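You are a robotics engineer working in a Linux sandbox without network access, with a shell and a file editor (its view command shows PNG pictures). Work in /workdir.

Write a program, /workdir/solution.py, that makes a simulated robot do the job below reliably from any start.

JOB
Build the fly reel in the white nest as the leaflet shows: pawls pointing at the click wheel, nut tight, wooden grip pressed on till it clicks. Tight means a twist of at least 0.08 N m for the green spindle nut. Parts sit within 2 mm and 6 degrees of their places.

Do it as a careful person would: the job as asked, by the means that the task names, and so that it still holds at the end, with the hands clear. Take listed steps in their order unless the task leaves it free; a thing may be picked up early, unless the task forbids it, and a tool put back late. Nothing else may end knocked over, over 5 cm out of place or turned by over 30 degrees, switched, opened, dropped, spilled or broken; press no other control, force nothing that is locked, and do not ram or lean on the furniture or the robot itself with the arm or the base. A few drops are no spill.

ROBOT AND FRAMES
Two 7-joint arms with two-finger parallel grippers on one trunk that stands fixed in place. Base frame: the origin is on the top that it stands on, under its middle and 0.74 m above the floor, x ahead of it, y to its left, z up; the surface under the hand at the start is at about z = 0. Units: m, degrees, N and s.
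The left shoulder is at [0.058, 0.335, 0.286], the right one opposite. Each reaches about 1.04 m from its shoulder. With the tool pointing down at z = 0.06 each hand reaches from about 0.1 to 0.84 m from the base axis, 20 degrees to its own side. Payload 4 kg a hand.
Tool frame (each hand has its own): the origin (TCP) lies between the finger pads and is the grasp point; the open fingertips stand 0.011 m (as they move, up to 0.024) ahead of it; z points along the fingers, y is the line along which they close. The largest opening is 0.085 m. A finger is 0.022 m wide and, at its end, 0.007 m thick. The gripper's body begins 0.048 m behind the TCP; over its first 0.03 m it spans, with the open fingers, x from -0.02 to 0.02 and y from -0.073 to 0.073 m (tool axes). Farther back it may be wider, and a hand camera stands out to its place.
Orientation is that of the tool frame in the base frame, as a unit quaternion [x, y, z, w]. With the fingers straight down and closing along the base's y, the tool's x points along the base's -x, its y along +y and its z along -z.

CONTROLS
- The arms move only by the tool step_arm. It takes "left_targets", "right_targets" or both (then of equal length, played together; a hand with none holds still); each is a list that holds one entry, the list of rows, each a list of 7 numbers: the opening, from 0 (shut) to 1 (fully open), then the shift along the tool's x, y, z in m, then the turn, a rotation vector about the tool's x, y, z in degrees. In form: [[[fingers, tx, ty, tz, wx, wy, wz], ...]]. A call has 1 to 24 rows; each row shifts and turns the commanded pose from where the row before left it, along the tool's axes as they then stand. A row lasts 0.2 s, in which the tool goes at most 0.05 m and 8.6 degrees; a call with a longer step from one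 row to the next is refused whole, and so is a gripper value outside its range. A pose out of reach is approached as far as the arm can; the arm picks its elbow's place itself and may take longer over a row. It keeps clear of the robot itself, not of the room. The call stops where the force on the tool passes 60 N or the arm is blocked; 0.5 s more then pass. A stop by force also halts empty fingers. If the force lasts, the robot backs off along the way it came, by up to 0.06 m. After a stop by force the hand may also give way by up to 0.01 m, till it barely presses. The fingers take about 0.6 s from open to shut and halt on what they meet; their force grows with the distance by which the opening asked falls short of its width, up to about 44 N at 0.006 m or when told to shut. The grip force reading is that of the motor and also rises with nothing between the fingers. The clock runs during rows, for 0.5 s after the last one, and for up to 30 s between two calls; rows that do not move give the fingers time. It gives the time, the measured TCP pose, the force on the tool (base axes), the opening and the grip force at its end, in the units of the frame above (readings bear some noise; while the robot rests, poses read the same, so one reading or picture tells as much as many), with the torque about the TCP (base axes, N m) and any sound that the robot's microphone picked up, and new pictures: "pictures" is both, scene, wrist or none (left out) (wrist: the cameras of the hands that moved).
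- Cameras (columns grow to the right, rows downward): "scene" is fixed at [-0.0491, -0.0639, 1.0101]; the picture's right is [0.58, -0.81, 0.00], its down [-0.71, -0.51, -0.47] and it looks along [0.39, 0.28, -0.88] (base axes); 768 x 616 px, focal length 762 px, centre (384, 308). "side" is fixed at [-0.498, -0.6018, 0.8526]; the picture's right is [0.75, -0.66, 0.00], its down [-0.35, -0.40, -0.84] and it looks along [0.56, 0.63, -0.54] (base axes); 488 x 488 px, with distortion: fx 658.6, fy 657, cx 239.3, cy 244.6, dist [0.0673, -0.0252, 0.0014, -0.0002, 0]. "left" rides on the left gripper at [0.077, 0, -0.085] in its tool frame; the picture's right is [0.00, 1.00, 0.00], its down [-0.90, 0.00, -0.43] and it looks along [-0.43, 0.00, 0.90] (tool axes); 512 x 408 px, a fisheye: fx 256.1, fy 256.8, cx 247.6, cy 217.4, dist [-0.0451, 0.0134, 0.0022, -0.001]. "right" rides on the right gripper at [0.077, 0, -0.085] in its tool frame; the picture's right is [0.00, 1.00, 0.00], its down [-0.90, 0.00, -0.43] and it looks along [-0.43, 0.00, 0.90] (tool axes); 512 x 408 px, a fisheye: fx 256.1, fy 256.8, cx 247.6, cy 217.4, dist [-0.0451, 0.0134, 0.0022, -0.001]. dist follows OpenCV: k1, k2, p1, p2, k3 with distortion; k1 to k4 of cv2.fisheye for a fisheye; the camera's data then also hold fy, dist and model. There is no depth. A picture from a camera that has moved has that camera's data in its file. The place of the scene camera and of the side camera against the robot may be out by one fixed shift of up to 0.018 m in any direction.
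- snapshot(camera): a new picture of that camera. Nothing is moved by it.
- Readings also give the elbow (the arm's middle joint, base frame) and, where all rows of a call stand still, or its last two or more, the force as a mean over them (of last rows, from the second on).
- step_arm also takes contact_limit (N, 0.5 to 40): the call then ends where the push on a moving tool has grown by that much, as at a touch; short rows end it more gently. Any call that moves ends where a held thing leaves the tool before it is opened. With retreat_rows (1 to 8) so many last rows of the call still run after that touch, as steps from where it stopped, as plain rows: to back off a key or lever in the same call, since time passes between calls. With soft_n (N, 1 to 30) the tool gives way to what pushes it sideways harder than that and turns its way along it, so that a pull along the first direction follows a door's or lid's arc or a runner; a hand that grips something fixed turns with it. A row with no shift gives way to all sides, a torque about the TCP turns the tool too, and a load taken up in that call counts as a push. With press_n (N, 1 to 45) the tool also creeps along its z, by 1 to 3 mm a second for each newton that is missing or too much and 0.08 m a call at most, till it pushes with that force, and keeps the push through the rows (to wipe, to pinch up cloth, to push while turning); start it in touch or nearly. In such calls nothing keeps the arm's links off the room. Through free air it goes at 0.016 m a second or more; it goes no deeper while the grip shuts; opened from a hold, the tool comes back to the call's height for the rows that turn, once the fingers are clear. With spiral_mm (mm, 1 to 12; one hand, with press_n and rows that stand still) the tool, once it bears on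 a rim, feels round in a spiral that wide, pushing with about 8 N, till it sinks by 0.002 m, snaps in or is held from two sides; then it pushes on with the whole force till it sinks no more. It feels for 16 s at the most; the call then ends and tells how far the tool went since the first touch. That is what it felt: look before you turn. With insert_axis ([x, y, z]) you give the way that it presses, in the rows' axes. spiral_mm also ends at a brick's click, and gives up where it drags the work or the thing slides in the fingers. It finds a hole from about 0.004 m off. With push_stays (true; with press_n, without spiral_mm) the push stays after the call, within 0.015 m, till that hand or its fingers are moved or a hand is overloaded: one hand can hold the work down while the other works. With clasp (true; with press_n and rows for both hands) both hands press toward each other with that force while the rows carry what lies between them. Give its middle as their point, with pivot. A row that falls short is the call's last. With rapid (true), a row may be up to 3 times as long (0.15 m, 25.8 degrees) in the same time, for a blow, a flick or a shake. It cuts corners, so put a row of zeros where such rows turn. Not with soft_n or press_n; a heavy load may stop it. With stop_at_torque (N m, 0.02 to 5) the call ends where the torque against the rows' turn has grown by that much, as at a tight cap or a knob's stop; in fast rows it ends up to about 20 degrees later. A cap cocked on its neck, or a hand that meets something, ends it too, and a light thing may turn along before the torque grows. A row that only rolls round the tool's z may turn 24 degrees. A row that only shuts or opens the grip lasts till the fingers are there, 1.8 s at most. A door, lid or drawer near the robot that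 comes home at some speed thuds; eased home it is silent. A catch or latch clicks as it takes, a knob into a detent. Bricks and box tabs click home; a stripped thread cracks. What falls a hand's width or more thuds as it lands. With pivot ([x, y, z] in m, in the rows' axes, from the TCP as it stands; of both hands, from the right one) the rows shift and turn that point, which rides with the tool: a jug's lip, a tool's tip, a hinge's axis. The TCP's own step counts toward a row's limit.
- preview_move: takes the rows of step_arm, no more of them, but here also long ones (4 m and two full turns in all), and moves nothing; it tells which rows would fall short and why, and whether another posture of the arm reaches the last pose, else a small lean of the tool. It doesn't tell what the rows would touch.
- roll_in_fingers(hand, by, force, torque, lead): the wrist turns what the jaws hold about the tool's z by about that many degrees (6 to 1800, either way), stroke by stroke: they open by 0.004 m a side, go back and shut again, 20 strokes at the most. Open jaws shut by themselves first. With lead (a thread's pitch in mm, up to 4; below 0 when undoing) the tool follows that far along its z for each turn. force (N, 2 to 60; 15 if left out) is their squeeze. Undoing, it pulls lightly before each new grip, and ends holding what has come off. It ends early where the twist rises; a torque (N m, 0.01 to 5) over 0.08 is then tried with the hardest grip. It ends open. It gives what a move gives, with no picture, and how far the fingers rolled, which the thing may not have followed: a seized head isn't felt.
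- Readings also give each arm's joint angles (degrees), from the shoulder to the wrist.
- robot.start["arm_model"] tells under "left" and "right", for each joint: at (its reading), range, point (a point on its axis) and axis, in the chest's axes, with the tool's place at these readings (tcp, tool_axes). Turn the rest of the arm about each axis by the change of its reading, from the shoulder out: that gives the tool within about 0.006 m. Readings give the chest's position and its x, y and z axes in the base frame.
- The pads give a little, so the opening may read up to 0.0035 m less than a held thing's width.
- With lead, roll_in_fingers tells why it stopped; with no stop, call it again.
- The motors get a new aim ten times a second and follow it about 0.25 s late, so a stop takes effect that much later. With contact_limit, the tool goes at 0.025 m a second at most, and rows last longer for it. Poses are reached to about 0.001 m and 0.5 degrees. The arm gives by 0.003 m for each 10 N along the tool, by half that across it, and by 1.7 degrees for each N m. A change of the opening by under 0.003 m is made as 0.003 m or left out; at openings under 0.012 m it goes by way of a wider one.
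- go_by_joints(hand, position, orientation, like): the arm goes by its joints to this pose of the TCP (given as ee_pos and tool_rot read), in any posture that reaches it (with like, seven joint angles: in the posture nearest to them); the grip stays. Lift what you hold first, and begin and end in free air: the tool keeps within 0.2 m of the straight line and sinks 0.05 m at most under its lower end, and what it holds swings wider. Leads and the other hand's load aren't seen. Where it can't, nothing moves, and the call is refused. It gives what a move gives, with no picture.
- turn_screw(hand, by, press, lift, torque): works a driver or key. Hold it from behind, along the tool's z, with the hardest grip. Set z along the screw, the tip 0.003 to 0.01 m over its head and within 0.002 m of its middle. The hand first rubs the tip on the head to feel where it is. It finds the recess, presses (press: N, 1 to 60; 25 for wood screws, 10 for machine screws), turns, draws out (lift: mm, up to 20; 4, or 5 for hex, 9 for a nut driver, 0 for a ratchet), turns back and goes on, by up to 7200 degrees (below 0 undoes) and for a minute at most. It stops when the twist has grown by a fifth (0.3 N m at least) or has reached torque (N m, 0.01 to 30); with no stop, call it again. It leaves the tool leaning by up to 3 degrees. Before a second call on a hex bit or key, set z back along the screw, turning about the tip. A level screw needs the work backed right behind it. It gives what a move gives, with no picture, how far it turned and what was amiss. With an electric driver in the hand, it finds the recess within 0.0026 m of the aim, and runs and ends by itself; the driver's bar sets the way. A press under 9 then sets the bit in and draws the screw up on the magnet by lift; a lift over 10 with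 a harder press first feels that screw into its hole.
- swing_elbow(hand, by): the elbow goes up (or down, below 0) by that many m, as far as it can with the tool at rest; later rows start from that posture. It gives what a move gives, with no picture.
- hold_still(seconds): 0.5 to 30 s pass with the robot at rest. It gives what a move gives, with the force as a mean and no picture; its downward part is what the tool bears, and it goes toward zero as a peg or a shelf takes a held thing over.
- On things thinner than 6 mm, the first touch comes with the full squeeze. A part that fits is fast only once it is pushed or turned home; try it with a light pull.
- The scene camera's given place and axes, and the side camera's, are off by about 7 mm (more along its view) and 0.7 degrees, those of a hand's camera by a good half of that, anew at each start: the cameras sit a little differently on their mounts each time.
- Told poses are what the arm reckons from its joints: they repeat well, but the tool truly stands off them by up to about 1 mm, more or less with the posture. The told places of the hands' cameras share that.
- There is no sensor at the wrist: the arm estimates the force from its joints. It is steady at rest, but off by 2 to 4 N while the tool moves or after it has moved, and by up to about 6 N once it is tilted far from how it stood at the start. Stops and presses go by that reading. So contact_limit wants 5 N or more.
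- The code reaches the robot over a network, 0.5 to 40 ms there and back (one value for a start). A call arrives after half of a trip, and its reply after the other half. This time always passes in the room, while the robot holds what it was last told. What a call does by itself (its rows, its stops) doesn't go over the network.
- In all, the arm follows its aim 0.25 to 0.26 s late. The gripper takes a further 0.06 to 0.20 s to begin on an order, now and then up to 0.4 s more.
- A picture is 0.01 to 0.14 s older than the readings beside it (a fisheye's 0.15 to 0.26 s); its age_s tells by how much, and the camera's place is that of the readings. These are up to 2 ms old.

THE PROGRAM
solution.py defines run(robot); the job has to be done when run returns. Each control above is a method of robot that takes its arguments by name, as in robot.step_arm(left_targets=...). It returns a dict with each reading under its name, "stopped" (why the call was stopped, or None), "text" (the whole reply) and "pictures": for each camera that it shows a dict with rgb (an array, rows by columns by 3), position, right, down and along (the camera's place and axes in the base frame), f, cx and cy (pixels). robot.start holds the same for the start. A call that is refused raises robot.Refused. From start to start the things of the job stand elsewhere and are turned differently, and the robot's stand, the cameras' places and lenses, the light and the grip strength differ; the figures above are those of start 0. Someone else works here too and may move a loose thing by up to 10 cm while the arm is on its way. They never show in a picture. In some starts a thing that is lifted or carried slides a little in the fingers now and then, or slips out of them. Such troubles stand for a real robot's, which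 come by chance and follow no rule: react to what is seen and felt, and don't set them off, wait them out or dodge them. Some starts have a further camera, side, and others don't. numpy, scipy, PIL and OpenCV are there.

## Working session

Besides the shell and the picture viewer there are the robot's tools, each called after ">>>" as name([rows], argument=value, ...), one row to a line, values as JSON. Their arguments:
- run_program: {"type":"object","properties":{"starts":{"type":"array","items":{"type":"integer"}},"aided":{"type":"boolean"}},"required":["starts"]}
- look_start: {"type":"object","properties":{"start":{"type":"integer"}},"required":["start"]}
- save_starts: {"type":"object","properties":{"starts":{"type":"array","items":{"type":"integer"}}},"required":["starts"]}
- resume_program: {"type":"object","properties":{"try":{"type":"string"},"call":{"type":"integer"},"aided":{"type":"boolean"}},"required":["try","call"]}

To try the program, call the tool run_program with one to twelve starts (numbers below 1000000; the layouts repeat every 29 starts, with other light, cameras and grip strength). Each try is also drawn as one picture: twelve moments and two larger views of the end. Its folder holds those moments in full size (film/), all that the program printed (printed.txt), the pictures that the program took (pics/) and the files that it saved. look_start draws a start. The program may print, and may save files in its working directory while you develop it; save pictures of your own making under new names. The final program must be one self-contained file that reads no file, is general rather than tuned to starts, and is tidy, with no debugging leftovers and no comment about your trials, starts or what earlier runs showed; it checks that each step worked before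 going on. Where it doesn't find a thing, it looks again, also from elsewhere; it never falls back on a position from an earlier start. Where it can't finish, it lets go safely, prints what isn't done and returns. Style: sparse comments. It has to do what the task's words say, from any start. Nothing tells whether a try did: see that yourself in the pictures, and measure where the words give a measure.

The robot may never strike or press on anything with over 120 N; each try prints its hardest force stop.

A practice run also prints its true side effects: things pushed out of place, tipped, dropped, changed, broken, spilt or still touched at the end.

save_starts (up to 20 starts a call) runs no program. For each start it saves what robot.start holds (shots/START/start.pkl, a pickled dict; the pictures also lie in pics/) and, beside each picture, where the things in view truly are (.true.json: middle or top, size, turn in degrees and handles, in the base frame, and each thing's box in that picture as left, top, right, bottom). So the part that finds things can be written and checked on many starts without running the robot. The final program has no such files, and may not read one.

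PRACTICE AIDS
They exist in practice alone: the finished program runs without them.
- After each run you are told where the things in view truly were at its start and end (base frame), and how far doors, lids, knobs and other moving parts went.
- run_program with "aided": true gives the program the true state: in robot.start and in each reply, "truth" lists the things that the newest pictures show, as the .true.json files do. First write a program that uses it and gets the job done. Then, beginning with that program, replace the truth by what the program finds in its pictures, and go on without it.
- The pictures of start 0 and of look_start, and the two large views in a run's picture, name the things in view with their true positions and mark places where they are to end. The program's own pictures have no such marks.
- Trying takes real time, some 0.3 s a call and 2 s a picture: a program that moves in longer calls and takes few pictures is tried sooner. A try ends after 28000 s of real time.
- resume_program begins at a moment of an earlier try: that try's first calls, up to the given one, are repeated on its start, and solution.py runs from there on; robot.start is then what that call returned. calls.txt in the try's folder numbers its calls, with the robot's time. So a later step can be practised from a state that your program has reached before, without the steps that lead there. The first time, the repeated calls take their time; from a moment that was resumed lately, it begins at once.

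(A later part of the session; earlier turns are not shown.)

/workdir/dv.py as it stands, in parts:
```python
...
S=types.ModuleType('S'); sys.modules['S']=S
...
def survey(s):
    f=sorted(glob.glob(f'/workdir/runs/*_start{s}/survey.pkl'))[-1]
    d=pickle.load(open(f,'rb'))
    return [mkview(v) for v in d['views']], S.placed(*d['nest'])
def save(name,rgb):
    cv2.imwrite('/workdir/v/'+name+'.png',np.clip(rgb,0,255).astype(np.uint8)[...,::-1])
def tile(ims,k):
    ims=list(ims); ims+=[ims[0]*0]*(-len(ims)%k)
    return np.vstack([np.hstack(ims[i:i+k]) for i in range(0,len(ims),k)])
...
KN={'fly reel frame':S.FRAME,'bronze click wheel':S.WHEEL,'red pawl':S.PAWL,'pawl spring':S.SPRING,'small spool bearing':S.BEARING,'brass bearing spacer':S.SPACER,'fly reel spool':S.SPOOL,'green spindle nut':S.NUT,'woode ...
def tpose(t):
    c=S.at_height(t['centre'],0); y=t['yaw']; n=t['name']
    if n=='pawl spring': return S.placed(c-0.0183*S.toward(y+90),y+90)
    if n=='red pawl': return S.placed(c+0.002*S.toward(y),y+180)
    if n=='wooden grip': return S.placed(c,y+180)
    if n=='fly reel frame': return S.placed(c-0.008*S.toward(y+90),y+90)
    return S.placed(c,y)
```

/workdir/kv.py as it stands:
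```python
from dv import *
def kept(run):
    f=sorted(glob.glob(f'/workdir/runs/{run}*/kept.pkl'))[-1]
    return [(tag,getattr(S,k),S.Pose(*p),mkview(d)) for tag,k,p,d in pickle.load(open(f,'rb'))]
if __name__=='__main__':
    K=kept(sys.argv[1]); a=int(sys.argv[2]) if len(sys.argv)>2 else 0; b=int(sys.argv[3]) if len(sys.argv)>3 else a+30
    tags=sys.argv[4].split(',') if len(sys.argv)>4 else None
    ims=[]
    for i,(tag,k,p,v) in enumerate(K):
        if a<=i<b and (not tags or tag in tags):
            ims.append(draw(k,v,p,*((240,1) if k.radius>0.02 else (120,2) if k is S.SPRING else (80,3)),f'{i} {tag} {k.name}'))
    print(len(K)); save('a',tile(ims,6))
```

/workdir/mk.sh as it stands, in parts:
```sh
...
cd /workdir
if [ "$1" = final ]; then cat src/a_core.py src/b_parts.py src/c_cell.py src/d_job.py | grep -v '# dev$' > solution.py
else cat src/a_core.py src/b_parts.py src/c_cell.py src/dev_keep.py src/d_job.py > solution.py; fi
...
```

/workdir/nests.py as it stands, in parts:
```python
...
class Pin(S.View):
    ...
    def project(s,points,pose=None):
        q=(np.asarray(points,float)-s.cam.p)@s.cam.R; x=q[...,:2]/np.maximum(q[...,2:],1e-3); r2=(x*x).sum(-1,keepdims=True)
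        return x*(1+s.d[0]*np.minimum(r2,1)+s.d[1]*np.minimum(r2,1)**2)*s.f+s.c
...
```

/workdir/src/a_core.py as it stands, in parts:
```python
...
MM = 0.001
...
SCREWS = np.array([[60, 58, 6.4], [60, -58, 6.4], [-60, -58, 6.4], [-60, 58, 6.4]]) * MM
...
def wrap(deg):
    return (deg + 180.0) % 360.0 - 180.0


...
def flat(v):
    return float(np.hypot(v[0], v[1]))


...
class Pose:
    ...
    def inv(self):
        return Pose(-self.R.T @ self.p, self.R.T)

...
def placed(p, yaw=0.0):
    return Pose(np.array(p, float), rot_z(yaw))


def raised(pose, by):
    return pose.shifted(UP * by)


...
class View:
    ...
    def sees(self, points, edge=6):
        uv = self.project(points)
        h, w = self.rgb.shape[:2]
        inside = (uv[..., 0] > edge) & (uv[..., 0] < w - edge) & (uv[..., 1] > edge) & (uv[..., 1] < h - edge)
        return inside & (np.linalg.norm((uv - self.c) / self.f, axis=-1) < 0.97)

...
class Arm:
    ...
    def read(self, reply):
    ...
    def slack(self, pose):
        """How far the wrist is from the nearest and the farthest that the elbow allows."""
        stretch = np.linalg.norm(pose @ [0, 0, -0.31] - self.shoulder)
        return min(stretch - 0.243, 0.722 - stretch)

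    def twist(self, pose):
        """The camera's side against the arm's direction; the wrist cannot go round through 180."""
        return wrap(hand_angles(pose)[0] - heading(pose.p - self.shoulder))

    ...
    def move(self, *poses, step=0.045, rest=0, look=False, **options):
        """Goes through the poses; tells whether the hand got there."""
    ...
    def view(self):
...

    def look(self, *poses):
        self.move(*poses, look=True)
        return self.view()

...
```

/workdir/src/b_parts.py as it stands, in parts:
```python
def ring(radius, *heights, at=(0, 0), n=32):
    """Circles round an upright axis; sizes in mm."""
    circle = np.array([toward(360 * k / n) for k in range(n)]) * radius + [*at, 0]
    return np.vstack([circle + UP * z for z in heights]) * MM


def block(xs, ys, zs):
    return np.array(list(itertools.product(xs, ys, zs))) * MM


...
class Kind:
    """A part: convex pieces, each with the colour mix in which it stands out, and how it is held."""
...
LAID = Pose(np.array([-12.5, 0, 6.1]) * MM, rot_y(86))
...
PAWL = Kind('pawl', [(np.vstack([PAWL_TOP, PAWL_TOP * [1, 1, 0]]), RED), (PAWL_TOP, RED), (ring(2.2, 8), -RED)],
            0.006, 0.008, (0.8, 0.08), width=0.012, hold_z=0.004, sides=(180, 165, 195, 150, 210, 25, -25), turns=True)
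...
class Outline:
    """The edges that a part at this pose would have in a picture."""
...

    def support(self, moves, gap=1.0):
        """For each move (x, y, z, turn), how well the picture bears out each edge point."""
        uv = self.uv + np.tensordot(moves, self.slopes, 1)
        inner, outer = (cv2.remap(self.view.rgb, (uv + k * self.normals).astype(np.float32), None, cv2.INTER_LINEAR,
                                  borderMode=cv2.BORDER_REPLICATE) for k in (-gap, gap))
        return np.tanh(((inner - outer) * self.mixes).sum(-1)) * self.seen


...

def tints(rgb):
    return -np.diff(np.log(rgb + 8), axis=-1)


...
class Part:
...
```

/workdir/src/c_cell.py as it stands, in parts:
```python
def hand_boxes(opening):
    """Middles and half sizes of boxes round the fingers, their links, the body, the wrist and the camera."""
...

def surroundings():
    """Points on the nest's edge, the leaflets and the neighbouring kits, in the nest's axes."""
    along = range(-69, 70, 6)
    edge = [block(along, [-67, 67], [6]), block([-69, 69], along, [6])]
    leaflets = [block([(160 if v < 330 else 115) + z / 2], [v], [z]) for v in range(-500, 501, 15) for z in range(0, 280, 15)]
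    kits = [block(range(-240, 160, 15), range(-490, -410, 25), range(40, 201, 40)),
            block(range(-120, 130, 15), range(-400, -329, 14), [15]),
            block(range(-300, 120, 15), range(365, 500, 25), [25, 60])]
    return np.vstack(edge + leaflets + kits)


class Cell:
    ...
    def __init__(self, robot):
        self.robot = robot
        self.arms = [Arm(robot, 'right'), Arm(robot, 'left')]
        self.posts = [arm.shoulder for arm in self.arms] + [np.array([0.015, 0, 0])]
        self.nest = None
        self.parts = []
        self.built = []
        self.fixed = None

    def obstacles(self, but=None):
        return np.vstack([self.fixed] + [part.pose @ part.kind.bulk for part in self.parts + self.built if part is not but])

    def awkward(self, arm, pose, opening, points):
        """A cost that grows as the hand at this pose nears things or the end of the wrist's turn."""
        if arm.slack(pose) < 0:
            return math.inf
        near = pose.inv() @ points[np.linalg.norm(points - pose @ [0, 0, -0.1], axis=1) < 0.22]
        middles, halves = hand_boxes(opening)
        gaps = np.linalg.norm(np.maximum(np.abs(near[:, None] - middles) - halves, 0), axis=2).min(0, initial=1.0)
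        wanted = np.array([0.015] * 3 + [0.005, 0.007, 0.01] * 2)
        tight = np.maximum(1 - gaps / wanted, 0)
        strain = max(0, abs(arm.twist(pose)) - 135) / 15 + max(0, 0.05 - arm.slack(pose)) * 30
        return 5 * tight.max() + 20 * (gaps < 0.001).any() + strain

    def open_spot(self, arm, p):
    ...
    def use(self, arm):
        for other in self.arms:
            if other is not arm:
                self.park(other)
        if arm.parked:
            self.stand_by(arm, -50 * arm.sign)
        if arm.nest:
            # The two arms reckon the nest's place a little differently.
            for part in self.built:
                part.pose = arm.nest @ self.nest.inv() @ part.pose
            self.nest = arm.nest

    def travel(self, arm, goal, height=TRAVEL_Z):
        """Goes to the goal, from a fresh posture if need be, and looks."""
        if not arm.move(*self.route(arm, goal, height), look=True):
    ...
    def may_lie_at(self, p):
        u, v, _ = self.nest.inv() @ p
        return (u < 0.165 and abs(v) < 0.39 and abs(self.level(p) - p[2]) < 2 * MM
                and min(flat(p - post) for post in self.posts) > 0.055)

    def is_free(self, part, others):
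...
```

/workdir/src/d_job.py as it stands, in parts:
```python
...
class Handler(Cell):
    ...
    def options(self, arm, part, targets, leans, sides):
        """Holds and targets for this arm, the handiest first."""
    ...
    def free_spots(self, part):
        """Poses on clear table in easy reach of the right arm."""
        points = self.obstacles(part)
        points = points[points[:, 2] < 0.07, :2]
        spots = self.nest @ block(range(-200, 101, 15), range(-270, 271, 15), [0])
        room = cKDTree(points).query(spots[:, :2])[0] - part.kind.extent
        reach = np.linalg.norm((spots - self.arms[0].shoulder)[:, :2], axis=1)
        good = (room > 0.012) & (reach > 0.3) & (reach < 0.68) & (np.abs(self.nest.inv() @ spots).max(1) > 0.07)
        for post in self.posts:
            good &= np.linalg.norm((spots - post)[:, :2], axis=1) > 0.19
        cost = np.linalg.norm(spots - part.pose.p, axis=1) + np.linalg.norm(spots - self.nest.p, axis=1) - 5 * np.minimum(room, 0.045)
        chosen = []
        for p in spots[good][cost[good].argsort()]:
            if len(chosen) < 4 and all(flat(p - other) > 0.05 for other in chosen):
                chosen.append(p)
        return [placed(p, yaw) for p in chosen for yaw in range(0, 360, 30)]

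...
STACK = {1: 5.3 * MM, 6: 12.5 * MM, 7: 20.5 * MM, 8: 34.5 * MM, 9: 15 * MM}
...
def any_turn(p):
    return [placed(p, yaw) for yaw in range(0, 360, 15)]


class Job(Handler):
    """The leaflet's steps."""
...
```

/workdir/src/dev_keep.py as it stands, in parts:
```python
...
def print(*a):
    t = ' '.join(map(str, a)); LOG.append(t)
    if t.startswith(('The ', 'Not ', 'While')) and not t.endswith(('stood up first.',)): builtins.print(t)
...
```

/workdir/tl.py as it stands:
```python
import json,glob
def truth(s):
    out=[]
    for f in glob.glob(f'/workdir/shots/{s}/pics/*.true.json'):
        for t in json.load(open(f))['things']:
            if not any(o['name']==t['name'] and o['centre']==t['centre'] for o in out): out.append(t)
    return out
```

View /workdir/v/a.png

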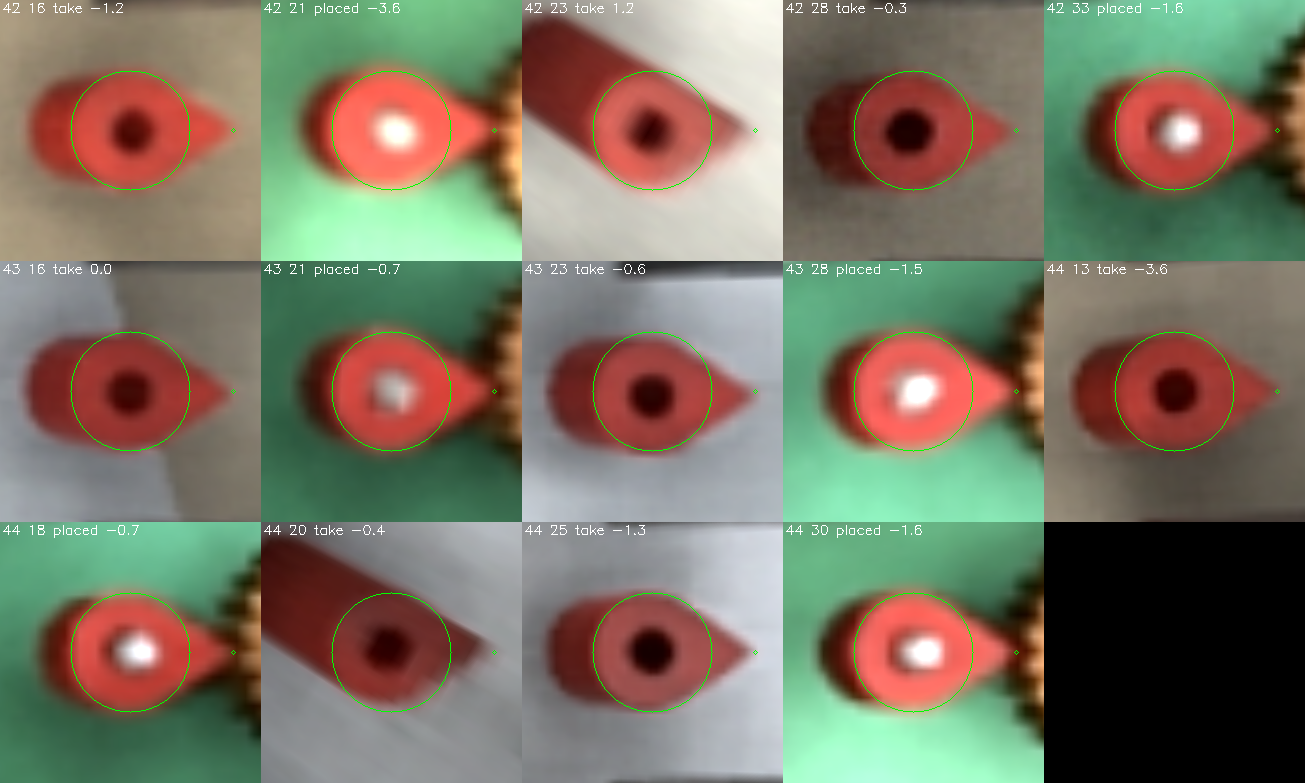

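```bash
cd /workdir && cat > t.py <<'E'
from kv import *
from scipy.optimize import minimize, least_squares
D=[]
for run in ('028_start42','028_start43','028_start44'):
    K=kept(run)
    for i,(tag,k,p,v) in enumerate(K):
        if k is S.PAWL:
            T=[t for t in v.truth if KN.get(t['name']) is k]
            t=min(T,key=lambda t:S.flat(np.array(t['centre'])-p.p))
            if tag=='take' and K[i+1][0]=='closed': tag='near'
            D.append((tag,p,v,tpose(t).yaw))
def ev(name,f):
    r={}
    for tag,p,v,y in D: r.setdefault(tag,[]).append(S.wrap(f(v,p).yaw-y))
    print(name.ljust(22),' | '.join(f'{t} {np.mean(e):5.1f} ±{np.std(e):.1f}' for t,e in r.items() if t!='down'))
ev('now',lambda v,p:p)
SIL=S.Kind('p',[S.PAWL.pieces[0]],turns=True)
TOP=S.Kind('p',S.PAWL.pieces[:2],turns=True)
def edge(kind,chan,reach=2.5,it=3):
    def f(v,p):
        img=chan(v.rgb).astype(np.float32)
        for _ in range(it):
            o=S.Outline(kind,v,p)
            ks=np.arange(-reach,reach+.01,0.5)
            uv=(o.uv[None]+ks[:,None,None]*o.normals[None]).astype(np.float32)
            prof=cv2.remap(img,uv,None,cv2.INTER_LINEAR)
            g=np.maximum(prof[:-1]-prof[1:],0)**2
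            km=(ks[1:]+ks[:-1])/2
            w=g.sum(0); off=(g*km[:,None]).sum(0)/(w+1e-12)
            w=np.minimum(np.sqrt(w)/np.sqrt(np.percentile(w,60)),1)
            J=np.c_[(o.slopes[[0,1,3]]*o.normals).sum(-1).T,np.ones(len(w))]
            x=least_squares(lambda x:w*(J@x-off),np.zeros(4),loss='soft_l1',f_scale=0.3,x_scale=[1e-3,1e-3,1,1]).x
            p=p@S.placed([x[0],x[1],0],x[2])
        return p
    return f
chans={'lin':lambda c:c@np.array([1,-2,1.]),'r-g':lambda c:c[...,0]-c[...,1],'ratio':lambda c:(c[...,0]+4)/(c.sum(-1)+12),'log':lambda c:np.log(c[...,0]+8)-np.log(c[...,1]+8),'-g':lambda c:-c[...,1],'r-g+':lambda c:np.maximum(c[...,0]-1.3*c[...,1],0),'g/r':lambda c:-(c[...,1]+4)/(c[...,0]+4)}
for n,c in chans.items():
    ev('sil '+n,edge(SIL,c)); ev('top '+n,edge(TOP,c))
E
python3 t.py
```

```text
now                    take  -1.1 ±1.6 | near  -0.8 ±1.3 | closed  -1.7 ±1.5 | hover  -2.2 ±1.6 | placed  -1.6 ±1.0
sil lin                take  -0.5 ±0.7 | near  -0.3 ±0.9 | closed  -1.7 ±1.9 | hover  -2.2 ±1.8 | placed  -0.3 ±0.9
top lin                take  -0.0 ±0.7 | near  -0.1 ±0.6 | closed  -1.7 ±1.7 | hover  -2.6 ±1.9 | placed  -0.2 ±0.7
sil r-g                take  -0.6 ±0.7 | near  -0.2 ±0.8 | closed  -1.9 ±2.0 | hover  -1.8 ±1.4 | placed  -0.4 ±0.9
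top r-g                take  -0.1 ±0.6 | near  -0.1 ±0.6 | closed  -1.8 ±1.9 | hover  -1.8 ±1.4 | placed  -0.2 ±0.7
sil ratio              take  -0.5 ±0.9 | near  -0.4 ±1.2 | closed  -3.2 ±2.6 | hover  -3.5 ±2.2 | placed  -3.0 ±4.4
top ratio              take  -0.2 ±0.7 | near  -0.5 ±1.2 | closed  -3.0 ±2.7 | hover  -3.6 ±2.8 | placed  -3.3 ±4.2
sil log                take  -0.5 ±0.9 | near  -0.4 ±1.2 | closed  -3.2 ±2.6 | hover  -3.7 ±2.7 | placed  -2.0 ±3.5
top log                take  -0.2 ±0.7 | near  -0.4 ±1.2 | closed  -3.0 ±2.7 | hover  -3.8 ±2.9 | placed  -2.1 ±3.5
sil -g                 take  -0.2 ±0.9 | near  -0.6 ±1.1 | closed   1.1 ±4.3 | hover   0.1 ±5.0 | placed  -4.1 ±4.3
top -g                 take   0.1 ±0.8 | near  -0.5 ±1.1 | closed   1.4 ±4.2 | hover   0.5 ±4.9 | placed  -7.2 ±4.6
sil r-g+               take  -0.4 ±0.8 | near  -0.2 ±0.9 | closed  -2.4 ±1.6 | hover  -2.5 ±2.7 | placed  -1.2 ±1.7
top r-g+               take   0.2 ±0.6 | near  -0.1 ±0.8 | closed  -2.3 ±1.8 | hover  -2.6 ±3.1 | placed  -1.1 ±1.4
sil g/r                take  -0.6 ±1.1 | near  -0.4 ±1.2 | closed  -3.1 ±2.6 | hover  -4.4 ±3.6 | placed  -1.1 ±2.9
top g/r                take  -0.4 ±0.9 | near  -0.5 ±1.2 | closed  -3.0 ±2.7 | hover  -4.3 ±3.2 | placed  -0.7 ±3.0
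```

```bash
cd /workdir && cp -r src src_v2 && python3 - <<'E'
import re
def sub(f,a,b):
    s=open(f).read(); assert s.count(a)==1,(f,a,s.count(a)); open(f,'w').write(s.replace(a,b))
A,B,C,D=('src/'+n for n in('a_core.py','b_parts.py','c_cell.py','d_job.py'))
sub(A,'''    def look(self, *poses):
        self.move(*poses, look=True)
''','''    def look(self, *poses, **options):
        self.move(*poses, look=True, **options)
''')
sub(B,'''    def support(self, moves, gap=1.0):
        """For each move (x, y, z, turn), how well the picture bears out each edge point."""
        uv = self.uv + np.tensordot(moves, self.slopes, 1)
        inner, outer = (cv2.remap(self.view.rgb, (uv + k * self.normals).astype(np.float32), None, cv2.INTER_LINEAR,
                                  borderMode=cv2.BORDER_REPLICATE) for k in (-gap, gap))
        return np.tanh(((inner - outer) * self.mixes).sum(-1)) * self.seen
''','''    def shade(self, uv):
        rgb = cv2.remap(self.view.rgb, uv.astype(np.float32), None, cv2.INTER_LINEAR, borderMode=cv2.BORDER_REPLICATE)
        return (rgb * self.mixes).sum(-1)

    def support(self, moves, gap=1.0):
        """For each move (x, y, z, turn), how well the picture bears out each edge point."""
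        uv = self.uv + np.tensordot(moves, self.slopes, 1)
        return np.tanh(self.shade(uv - gap * self.normals) - self.shade(uv + gap * self.normals)) * self.seen
''')
sub(B,'''def tints(rgb):''','''def polish(kind, view, pose):
    """Sets a fitted outline on the picture's edges to a fraction of a pixel."""
    steps = np.linspace(-2.5, 2.5, 11)
    for _ in range(3):
        outline = Outline(kind, view, pose)
        shades = outline.shade(outline.uv + steps[:, None, None] * outline.normals)
        edges = np.maximum(shades[:-1] - shades[1:], 1e-6) ** 2
        offsets = (steps[1:] - 0.25) @ edges / edges.sum(0)
        trust = np.sqrt(np.minimum(edges.sum(0) / np.percentile(edges.sum(0), 60), 1))
        slopes = np.c_[(outline.slopes[[0, 1, 3]] * outline.normals).sum(-1).T, np.ones(len(trust))]
        x, y, turn, _ = least_squares(lambda move: trust * (slopes @ move - offsets), np.zeros(4),
                                      loss='soft_l1', f_scale=0.3, x_scale=[MM, MM, 1, 1]).x
        pose = pose @ placed([x, y, 0], turn)
    return pose


def tints(rgb):''')
sub(C,'''def surroundings():
    """Points on the nest's edge, the leaflets and the neighbouring kits, in the nest's axes."""
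    along = range(-69, 70, 6)
    edge = [block(along, [-67, 67], [6]), block([-69, 69], along, [6])]
    leaflets = [block([(160 if v < 330 else 115) + z / 2], [v], [z]) for v in range(-500, 501, 15) for z in range(0, 280, 15)]
    kits = [block(range(-240, 160, 15), range(-490, -410, 25), range(40, 201, 40)),
            block(range(-120, 130, 15), range(-400, -329, 14), [15]),
            block(range(-300, 120, 15), range(365, 500, 25), [25, 60])]
    return np.vstack(edge + leaflets + kits)
''','''def hand_gaps(pose, opening, points):
    """For the points near the hand, their distance from each of its boxes."""
    near = pose.inv() @ points[np.linalg.norm(points - pose @ [0, 0, -0.1], axis=1) < 0.22]
    middles, halves = hand_boxes(opening)
    return np.linalg.norm(np.maximum(np.abs(near[:, None] - middles) - halves, 0), axis=2)


def surroundings():
    """Points where the leaflets and the neighbouring kits may be, in the nest's axes; denser where it is likelier."""
    slopes = ((165, range(-210, 211, 15), 15), (165, (-280, -245, 245, 280), 35),
              (160, range(-500, -329, 15), 15), (115, range(340, 501, 15), 15))
    leaflets = [block([foot + z / 2], across, [z]) for foot, across, step in slopes for z in range(0, 280, step)]
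    kits = [block(range(-240, 160, 15), range(-490, -410, 15), range(40, 201, 20)),
            block(range(-50, 130, 15), range(-400, -329, 14), [15]),
            block(range(-160, 70, 10), range(372, 500, 15), [25]), block(range(-300, -180, 15), range(365, 500, 15), [45])]
    return np.vstack(leaflets + kits)
''')
sub(C,'''        self.fixed = None

''','''        self.fixed = self.around = None

''')
sub(C,'''        near = pose.inv() @ points[np.linalg.norm(points - pose @ [0, 0, -0.1], axis=1) < 0.22]
        middles, halves = hand_boxes(opening)
        gaps = np.linalg.norm(np.maximum(np.abs(near[:, None] - middles) - halves, 0), axis=2).min(0, initial=1.0)
        wanted = np.array([0.015] * 3 + [0.005, 0.007, 0.01] * 2)
        tight = np.maximum(1 - gaps / wanted, 0)
        strain = max(0, abs(arm.twist(pose)) - 135) / 15 + max(0, 0.05 - arm.slack(pose)) * 30
        return 5 * tight.max() + 20 * (gaps < 0.001).any() + strain
''','''        sure, likely = (hand_gaps(pose, opening, cloud) for cloud in (points, self.around))
        wanted = np.array([0.015] * 3 + [0.005, 0.007, 0.01] * 2)
        tight = (1 - np.vstack([sure, likely]) / wanted).max(initial=0.0)
        hits = 20 * (sure < MM).any() + 2 * math.sqrt((likely < MM).any(1).sum())
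        strain = max(0, abs(arm.twist(pose)) - 135) / 15 + max(0, 0.05 - arm.slack(pose)) * 30
        return 5 * tight + hits + strain
''')
sub(C,'''        self.nest = arm.nest
        columns = [ring(55, *range(20, 360, 20), at=post[:2] / MM, n=20) for post in self.posts]
        self.fixed = np.vstack([self.nest @ surroundings()] + columns)
''','''        self.set_nest(arm.nest)
''')
sub(C,'''    def obstacles(self, but=None):''','''    def set_nest(self, nest):
        along = range(-69, 70, 6)
        edge = np.vstack([block(along, [-67, 67], [6]), block([-69, 69], along, [6])])
        columns = [ring(55, *range(20, 360, 20), at=post[:2] / MM, n=20) for post in self.posts]
        self.nest, self.fixed, self.around = nest, np.vstack([nest @ edge] + columns), nest @ surroundings()

    def obstacles(self, but=None):''')
sub(C,'''                and min(flat(p - post) for post in self.posts) > 0.055)''','''                and min(flat(p - post) for post in self.posts) > 0.055
                and min(flat(p - screw) for screw in self.nest @ SCREWS) > 0.006)''')
sub(D,'''        points = self.obstacles(part)
        points = points[points[:, 2] < 0.07, :2]''','''        points = np.vstack([self.obstacles(part), self.around])
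        points = points[points[:, 2] < 0.07, :2]''')
E
cat > feas.py <<'E'
from dv import *
import json,time
src=open('src/d_job.py').read()
exec(compile(src,'d','exec'),S.__dict__)
NE=json.load(open('nests.json'))
class R: pass
def job_for(s):
    r=R(); r.start=pickle.load(open(f'shots/{s}/start.pkl','rb'))
    j=S.Job(r); p,y=NE[str(s)]; j.set_nest(S.placed([*p,0],y))
    j.parts=[S.Part(KN[t['name']],tpose(t)) for t in truth(s) if t['name'] in KN]
    return j
def best(j,part,targets,leans=(0,),sides=None):
    o=[(x[0][0],a.side[0],x[0]) for a in j.arms for x in [j.options(a,part,targets,leans,sides)] if x]
    return min(o,key=lambda x:x[0]) if o else (99,'-',None)
if __name__=='__main__':
  for s in map(int,sys.argv[1:]) if len(sys.argv)>1 else range(29):
    j=job_for(s); F=j.nest@S.placed(S.SEAT); out=[]; n={}
    for i,k in enumerate(S.ORDER):
        c=[p for p in j.parts if p.kind.name==k.name]
        if not c: out.append(k.name[:3]+' ?'); continue
        part=min(c,key=lambda p:S.flat(p.pose.p-j.nest.p)); leans=(0,); sides=None
        if k is S.FRAME: T=[F]; leans=S.LEANS
        elif k in (S.PAWL,S.SPRING):
            first=S.placed(S.PAWL_PIN+S.UP*(S.FLOOR+0.0055),90) if k is S.PAWL else S.placed(S.SPRING_POST+S.UP*(S.FLOOR+0.003))
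            T=[F@x for x in (first,S.placed([0,0,0],180)@first) if all(S.flat((F@x).p-o.pose.p)>0.005 for o in j.built)]
        elif k is S.SPOOL: T=[F@S.placed(S.UP*0.016,-90)]
        elif k is S.NUT: T=S.any_turn(F.p+S.UP*0.058)
        elif k is S.GRIP: T=[x@S.LAID.inv() for x in j.free_spots(part)]; leans=(-55,); sides=(180,)
        else: T=S.any_turn(F.p+S.UP*(S.STACK[i]+0.001))
        c,a,o=best(j,part,T,leans,sides); txt=f'{k.name[:3]} {a}{c:.0f}'
        if c>9:
            c2,a2,_=best(j,part,j.free_spots(part),S.LEANS); txt+=f'/{a2}{c2:.0f}'
            if c2>6: txt+=str((j.nest.inv()@part.pose.p)[:2].round(2))
        out.append(txt)
        j.parts.remove(part); part.pose=S.raised(o[2][0] if o else T[0],-0.0055 if k is S.PAWL else -0.003 if k is S.SPRING else 0); j.built.append(part)
    print(s,' '.join(out),flush=True)
E
time python3 feas.py
```

```text
0 fra r2 cli r0 paw r4 paw r7 spr r18/l14[ 0.16 -0.03] spr r4 bea r6 spa r1 bea -99/l1 spo r1 nut -99/r4 gri r8
1 fra l2 cli r0 paw l3 paw l3 spr r4 spr -99/-99[-0.24 -0.2 ] bea l3 spa -99/r2 bea r2 spo r0 nut r0 gri r7
2 fra r0 cli r0 paw l3 paw l3 spr r4 spr -99/r2 bea r3 spa l1 bea r0 spo r1 nut r0 gri r4
3 fra l1 cli -99/r1 paw r6 paw l5 spr r5 spr l5 bea -99/l2 spa l3 bea l2 spo l1 nut l1 gri l4
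4 fra r1 cli l0 paw l4 paw -99/-99[-0.25 -0.05] spr r4 spr l4 bea r3 spa r1 bea l1 spo r0 nut r0 gri -99/r1
5 fra r1 cli l0 paw l3 paw l3 spr r4 spr r4 bea r3 spa r1 bea r1 spo r0 nut r0 gri -99/l1
6 fra l1 cli l0 paw r6 paw l4 spr l4 spr r4 bea r3 spa r1 bea r1 spo r0 nut r0 gri r8
7 fra l1 cli l0 paw -99/l3 paw -99/l2 spr l6 spr l4 bea r3 spa r1 bea -99/r2 spo r0 nut r0 gri r8
8 fra r1 cli -99/l1 paw r3 paw l4 spr l4 spr l4 bea l3 spa l1 bea r4 spo l0 nut r0 gri -99/r0
9 fra l1 cli r3 paw l4 paw l3 spr r6 spr l4 bea r3 spa -99/r2 bea r2 spo r0 nut r0 gri -99/r0
10 fra l0 cli l0 paw l3 paw l4 spr -99/-99[-0.05  0.08] spr r4 bea r3 spa l1 bea -99/r1 spo r0 nut r0 gri r6
11 fra l0 cli r0 paw l4 paw r3 spr r4 spr -99/l0 bea r3 spa -99/r1 bea -99/r2 spo r1 nut r0 gri r6
12 fra l0 cli -99/r2 paw r4 paw l3 spr r7 spr r4 bea r3 spa r1 bea r2 spo r0 nut r0 gri l4
13 fra l0 cli r0 paw l3 paw -99/-99[-0.22 -0.05] spr r4 spr l5 bea r3 spa r3 bea r1 spo l0 nut r0 gri -99/r1
14 fra r1 cli r0 paw l3 paw l4 spr l12/l5 spr l5 bea l3 spa r1 bea l1 spo r0 nut r1 gri -99/-99[-0.08  0.  ]
15 fra l0 cli l0 paw r3 paw -99/r3 spr r5 spr r4 bea r3 spa l3 bea r1 spo r0 nut r2 gri -99/r0
16 fra l1 cli r0 paw l3 paw -99/l2 spr l4 spr l4 bea l3 spa l1 bea r6 spo r0 nut r0 gri -99/r1
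17 fra l0 cli r0 paw l3 paw l4 spr r4 spr r11/r4 bea r3 spa r1 bea r1 spo l0 nut r0 gri -99/r0
18 fra r1 cli l0 paw -99/l2 paw l7 spr r4 spr l5 bea r3 spa r1 bea -99/r1 spo r0 nut r0 gri -99/r0
19 fra r1 cli l0 paw l4 paw -99/l2 spr l4 spr r4 bea l3 spa r1 bea r1 spo r1 nut r0 gri r5
20 fra l1 cli l0 paw l6 paw -99/l5 spr l4 spr r4 bea r3 spa r2 bea r1 spo r1 nut r0 gri r4
21 fra l1 cli l0 paw l3 paw -99/l2 spr -99/r5 spr r4 bea -99/l1 spa l1 bea -99/r2 spo r1 nut r0 gri -99/r0
22 fra l0 cli l0 paw r3 paw l3 spr r4 spr l5 bea l4 spa r1 bea -99/r1 spo r0 nut r0 gri -99/r4
23 fra r0 cli l0 paw -99/l3 paw l5 spr r14/l10[ 0.14 -0.01] spr l5 bea r3 spa r1 bea l1 spo r1 nut r0 gri -99/r0
24 fra l0 cli l0 paw -99/r2 paw l4 spr r4 spr r4 bea r3 spa r1 bea l1 spo l0 nut r0 gri -99/r6
25 fra l2 cli -99/r1 paw r6 paw -99/r1 spr r4 spr -99/r0 bea -99/r2 spa -99/l1 bea -99/l0 spo r1 nut r1 gri l4
26 fra l0 cli r0 paw l3 paw l4 spr r4 spr r5 bea r3 spa r1 bea r1 spo r0 nut r0 gri -99/-99[-0.07 -0.01]
27 fra l0 cli l0 paw r3 paw l3 spr r4 spr l5 bea l7 spa -99/r2 bea -99/r2 spo l0 nut r0 gri r5
28 fra r1 cli l0 paw r3 paw l5 spr -99/r1 spr l14/l2 bea r5 spa l1 bea r1 spo r1 nut -99/r4 gri -99/-99[-0.09 -0.05]
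real	1m7.661s
user	1m7.559s
sys	0m0.123s
```

```bash
cd /workdir && cat > t.py <<'E'
from feas import *
ims=[]
for s,name in ((1,'spring'),(4,'pawl'),(13,'pawl'),(10,'spring'),(14,'grip'),(26,'grip'),(28,'grip'),(0,'spring'),(23,'spring')):
    j=job_for(s)
    tgt={1:(-.24,-.2),4:(-.25,-.05),13:(-.22,-.05),10:(-.05,.08),14:(-.08,0),26:(-.07,-.01),28:(-.09,-.05),0:(.16,-.03),23:(.14,-.01)}[s]
    part=min(j.parts,key=lambda p:S.flat(j.nest.inv()@p.pose.p-[*tgt,0]))
    print(s,part.kind.name,part.pose.p,part.pose.yaw,'nest',j.nest.p,[S.flat(part.pose.p-p).__round__(3) for p in j.posts])
    im=np.full((400,400,3),255,np.uint8)
    def dots(P,c):
        for q in P-part.pose.p: cv2.circle(im,(int(200-q[1]*2000),int(200-q[0]*2000)),1,c,-1)
    dots(j.fixed,(0,0,0)); dots(j.around[j.around[:,2]<0.05],(255,160,0))
    for p in j.parts: dots(p.pose@p.kind.bulk,(255,0,0) if p is part else (0,150,0))
    cv2.putText(im,f'{s} {name}',(2,14),0,0.5,(0,0,255),1); im[0]=0; im[:,0]=0
    ims.append(im)
save('a',tile(ims,3))
E
python3 t.py
```

```text
1 spring [ 0.0759 -0.0246  0.    ] 21.0 nest [0.332 0.163 0.   ] [0.309, 0.359, 0.066]
4 pawl [0.0718 0.0342 0.    ] 115.0 nest [0.327 0.06  0.   ] [0.37, 0.301, 0.066]
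13 pawl [0.0824 0.0456 0.    ] 135.0 nest [0.301 0.105 0.   ] [0.382, 0.29, 0.081]
10 spring [0.2994 0.1647 0.    ] 142.0 nest [0.341 0.084 0.   ] [0.551, 0.292, 0.329]
14 grip [0.266 0.169 0.   ] -90.00000000000001 nest [0.347 0.173 0.   ] [0.544, 0.261, 0.303]
26 grip [0.264 0.088 0.   ] 113.0 nest [0.332 0.103 0.   ] [0.468, 0.322, 0.264]
28 grip [0.167 0.03  0.   ] 42.0 nest [0.248 0.092 0.   ] [0.379, 0.315, 0.155]
0 spring [0.4312 0.2338 0.    ] 124.0 nest [0.265 0.244 0.   ] [0.676, 0.387, 0.477]
23 spring [0.4414 0.0983 0.    ] -88.0 nest [0.301 0.111 0.   ] [0.577, 0.446, 0.438]
```

View /workdir/v/a.png

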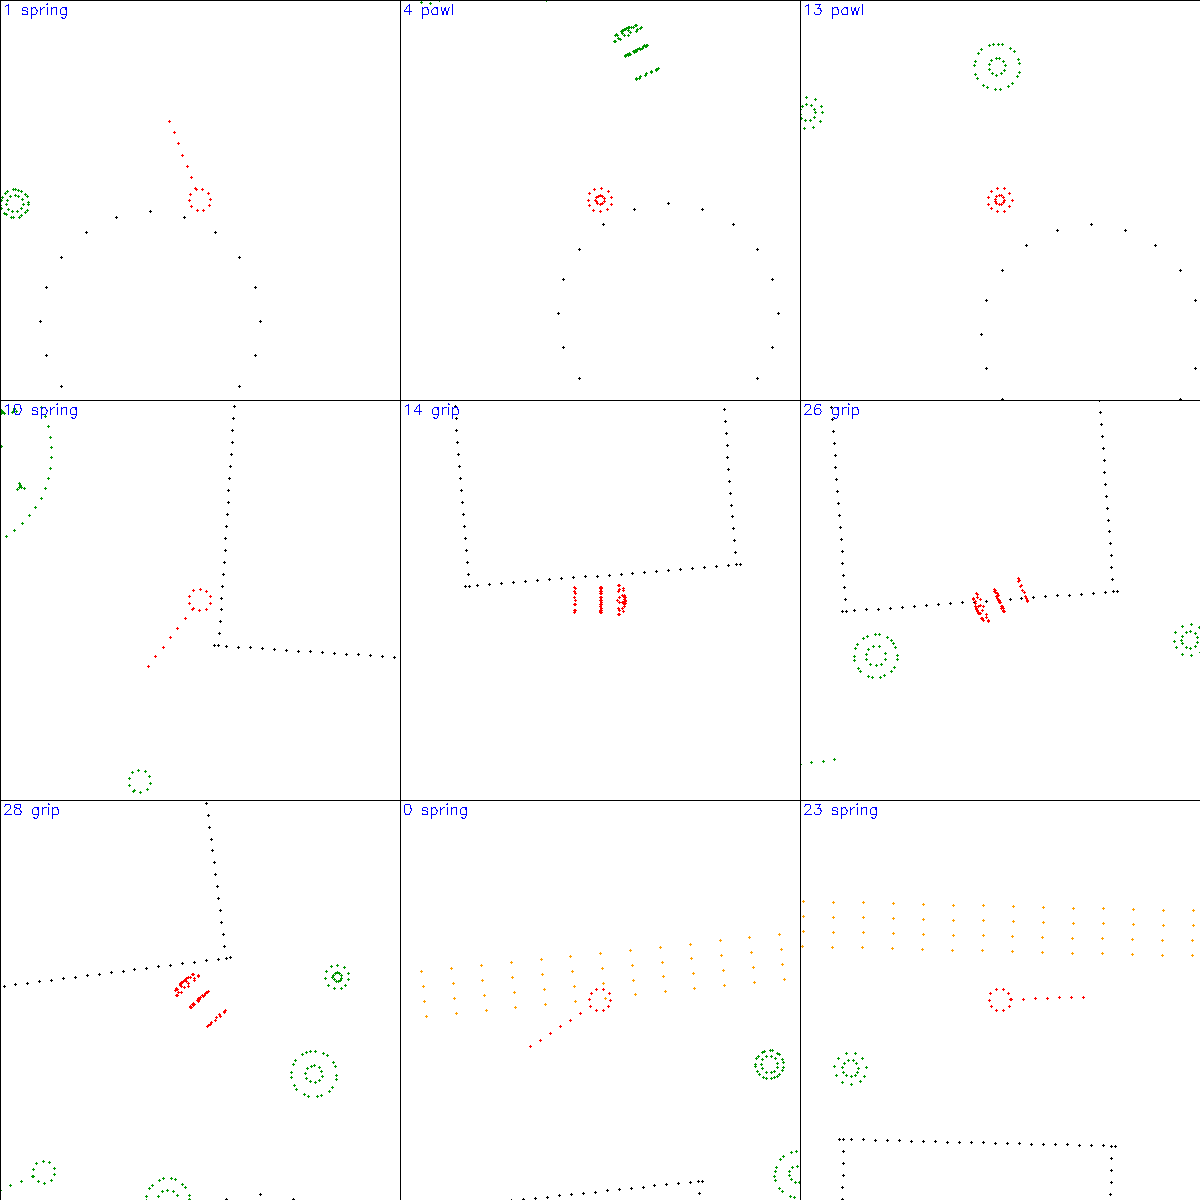

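```bash
cd /workdir && python3 - <<'E'
from dv import *
ims=[]
for s in (1,4,13,10,26,28):
    for n in ('side',):
        f=f'shots/{s}/pics/000_{n}.png'
        if os.path.exists(f): ims.append(cv2.resize(cv2.imread(f)[...,::-1],(520,520)))
        else: ims.append(cv2.resize(cv2.imread(f'shots/{s}/pics/000_scene.png')[...,::-1],(520,520)))
save('a',tile(ims,3))
E
ls runs/*/survey.pkl
```

```text
runs/007_start25/survey.pkl
runs/007_start4/survey.pkl
runs/008_start29/survey.pkl
runs/008_start30/survey.pkl
runs/008_start31/survey.pkl
runs/008_start32/survey.pkl
runs/008_start34/survey.pkl
runs/008_start35/survey.pkl
runs/008_start36/survey.pkl
runs/008_start37/survey.pkl
runs/008_start38/survey.pkl
runs/008_start39/survey.pkl
runs/008_start40/survey.pkl
runs/008_start41/survey.pkl
```

View /workdir/v/a.png

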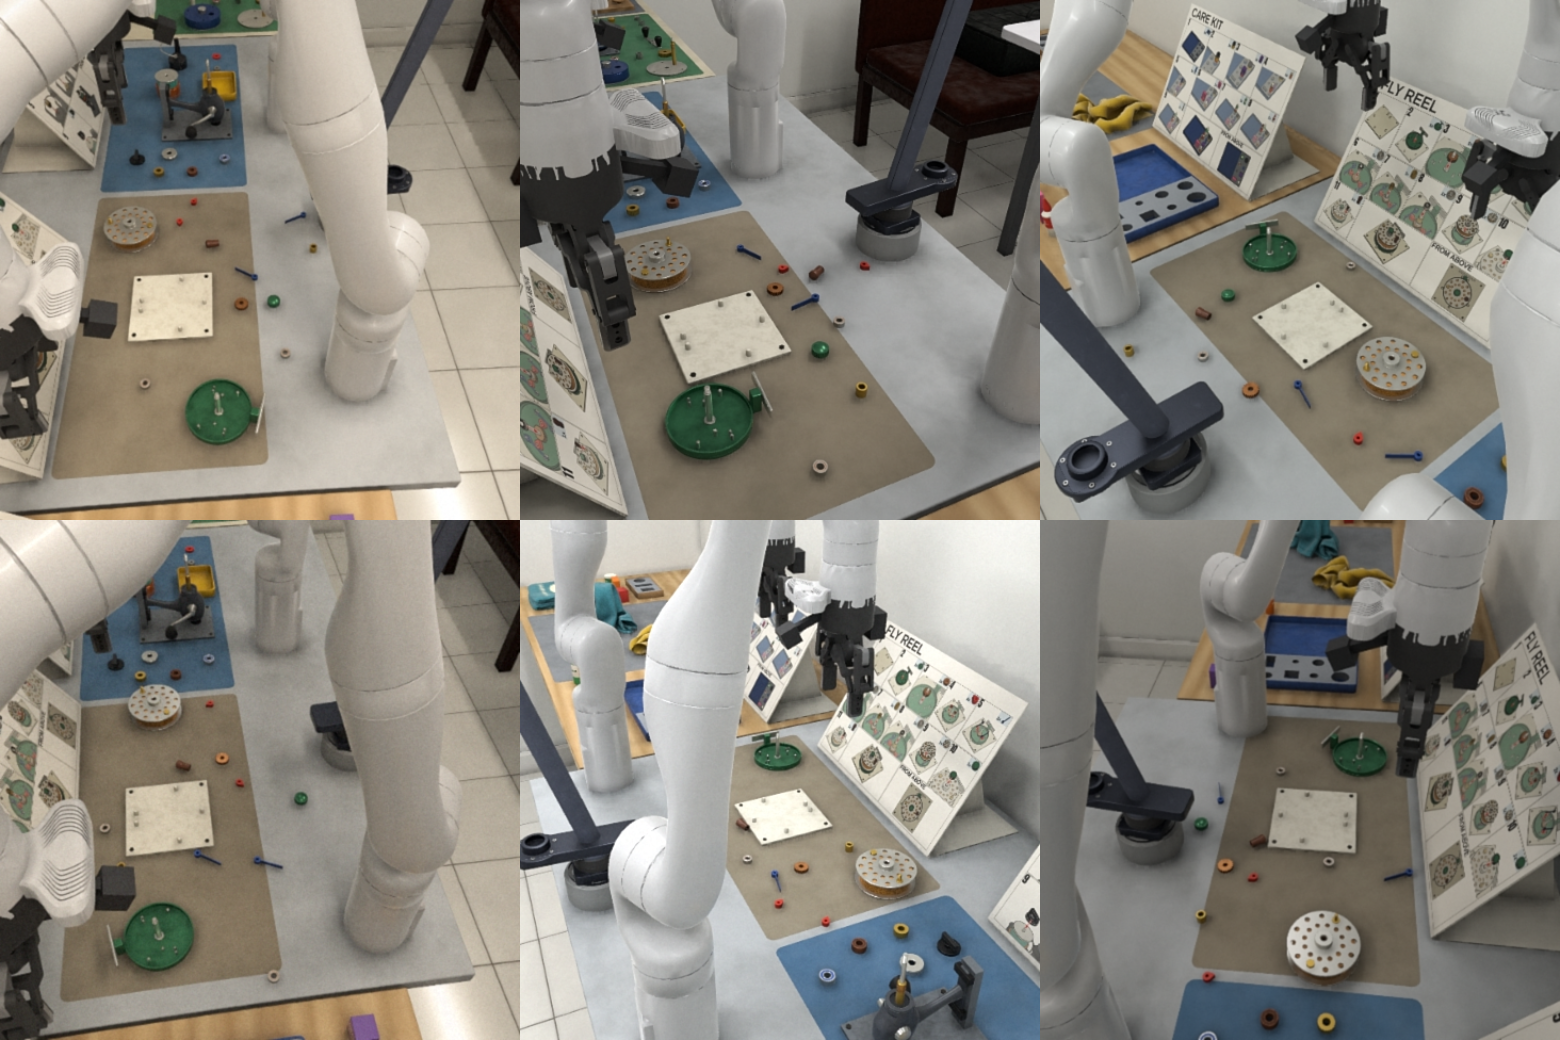

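```bash
cd /workdir && cat > t.py <<'E'
from dv import *
ims=[]
for s in (4,30,31,32,35,36):
    V,N=survey(s)
    V=[v for v in V if v.sees(np.array([0.03,0,0.05]))]
    V.sort(key=lambda v:np.linalg.norm((v.project(np.array([0.03,0,0.05]))-v.c)))
    for v in V[:2]:
        c=v.project(np.array([0.02,0,0.05])); z=2.5; n=160
        im=cv2.resize(cv2.getRectSubPix(v.rgb,(n,n),tuple(map(float,c))),None,fx=z,fy=z,interpolation=cv2.INTER_CUBIC)
        im=np.clip(im*1.2,0,255).astype(np.uint8)
        for P,col in ((S.ring(45,0,35),(255,0,0)),(S.block(range(-60,61,10),[-25,25],[100]),(0,255,0))):
            for p in (v.project(P)-c+n/2)*z: cv2.circle(im,tuple(np.round(p).astype(int).tolist()),1,col,-1)
        cv2.putText(im,f'{s} {v.pose.p.round(2)}',(2,12),0,0.45,(255,255,0),1)
        ims.append(im)
save('a',tile(ims[:12],4))
E
python3 t.py
```

```text
(no output)
```

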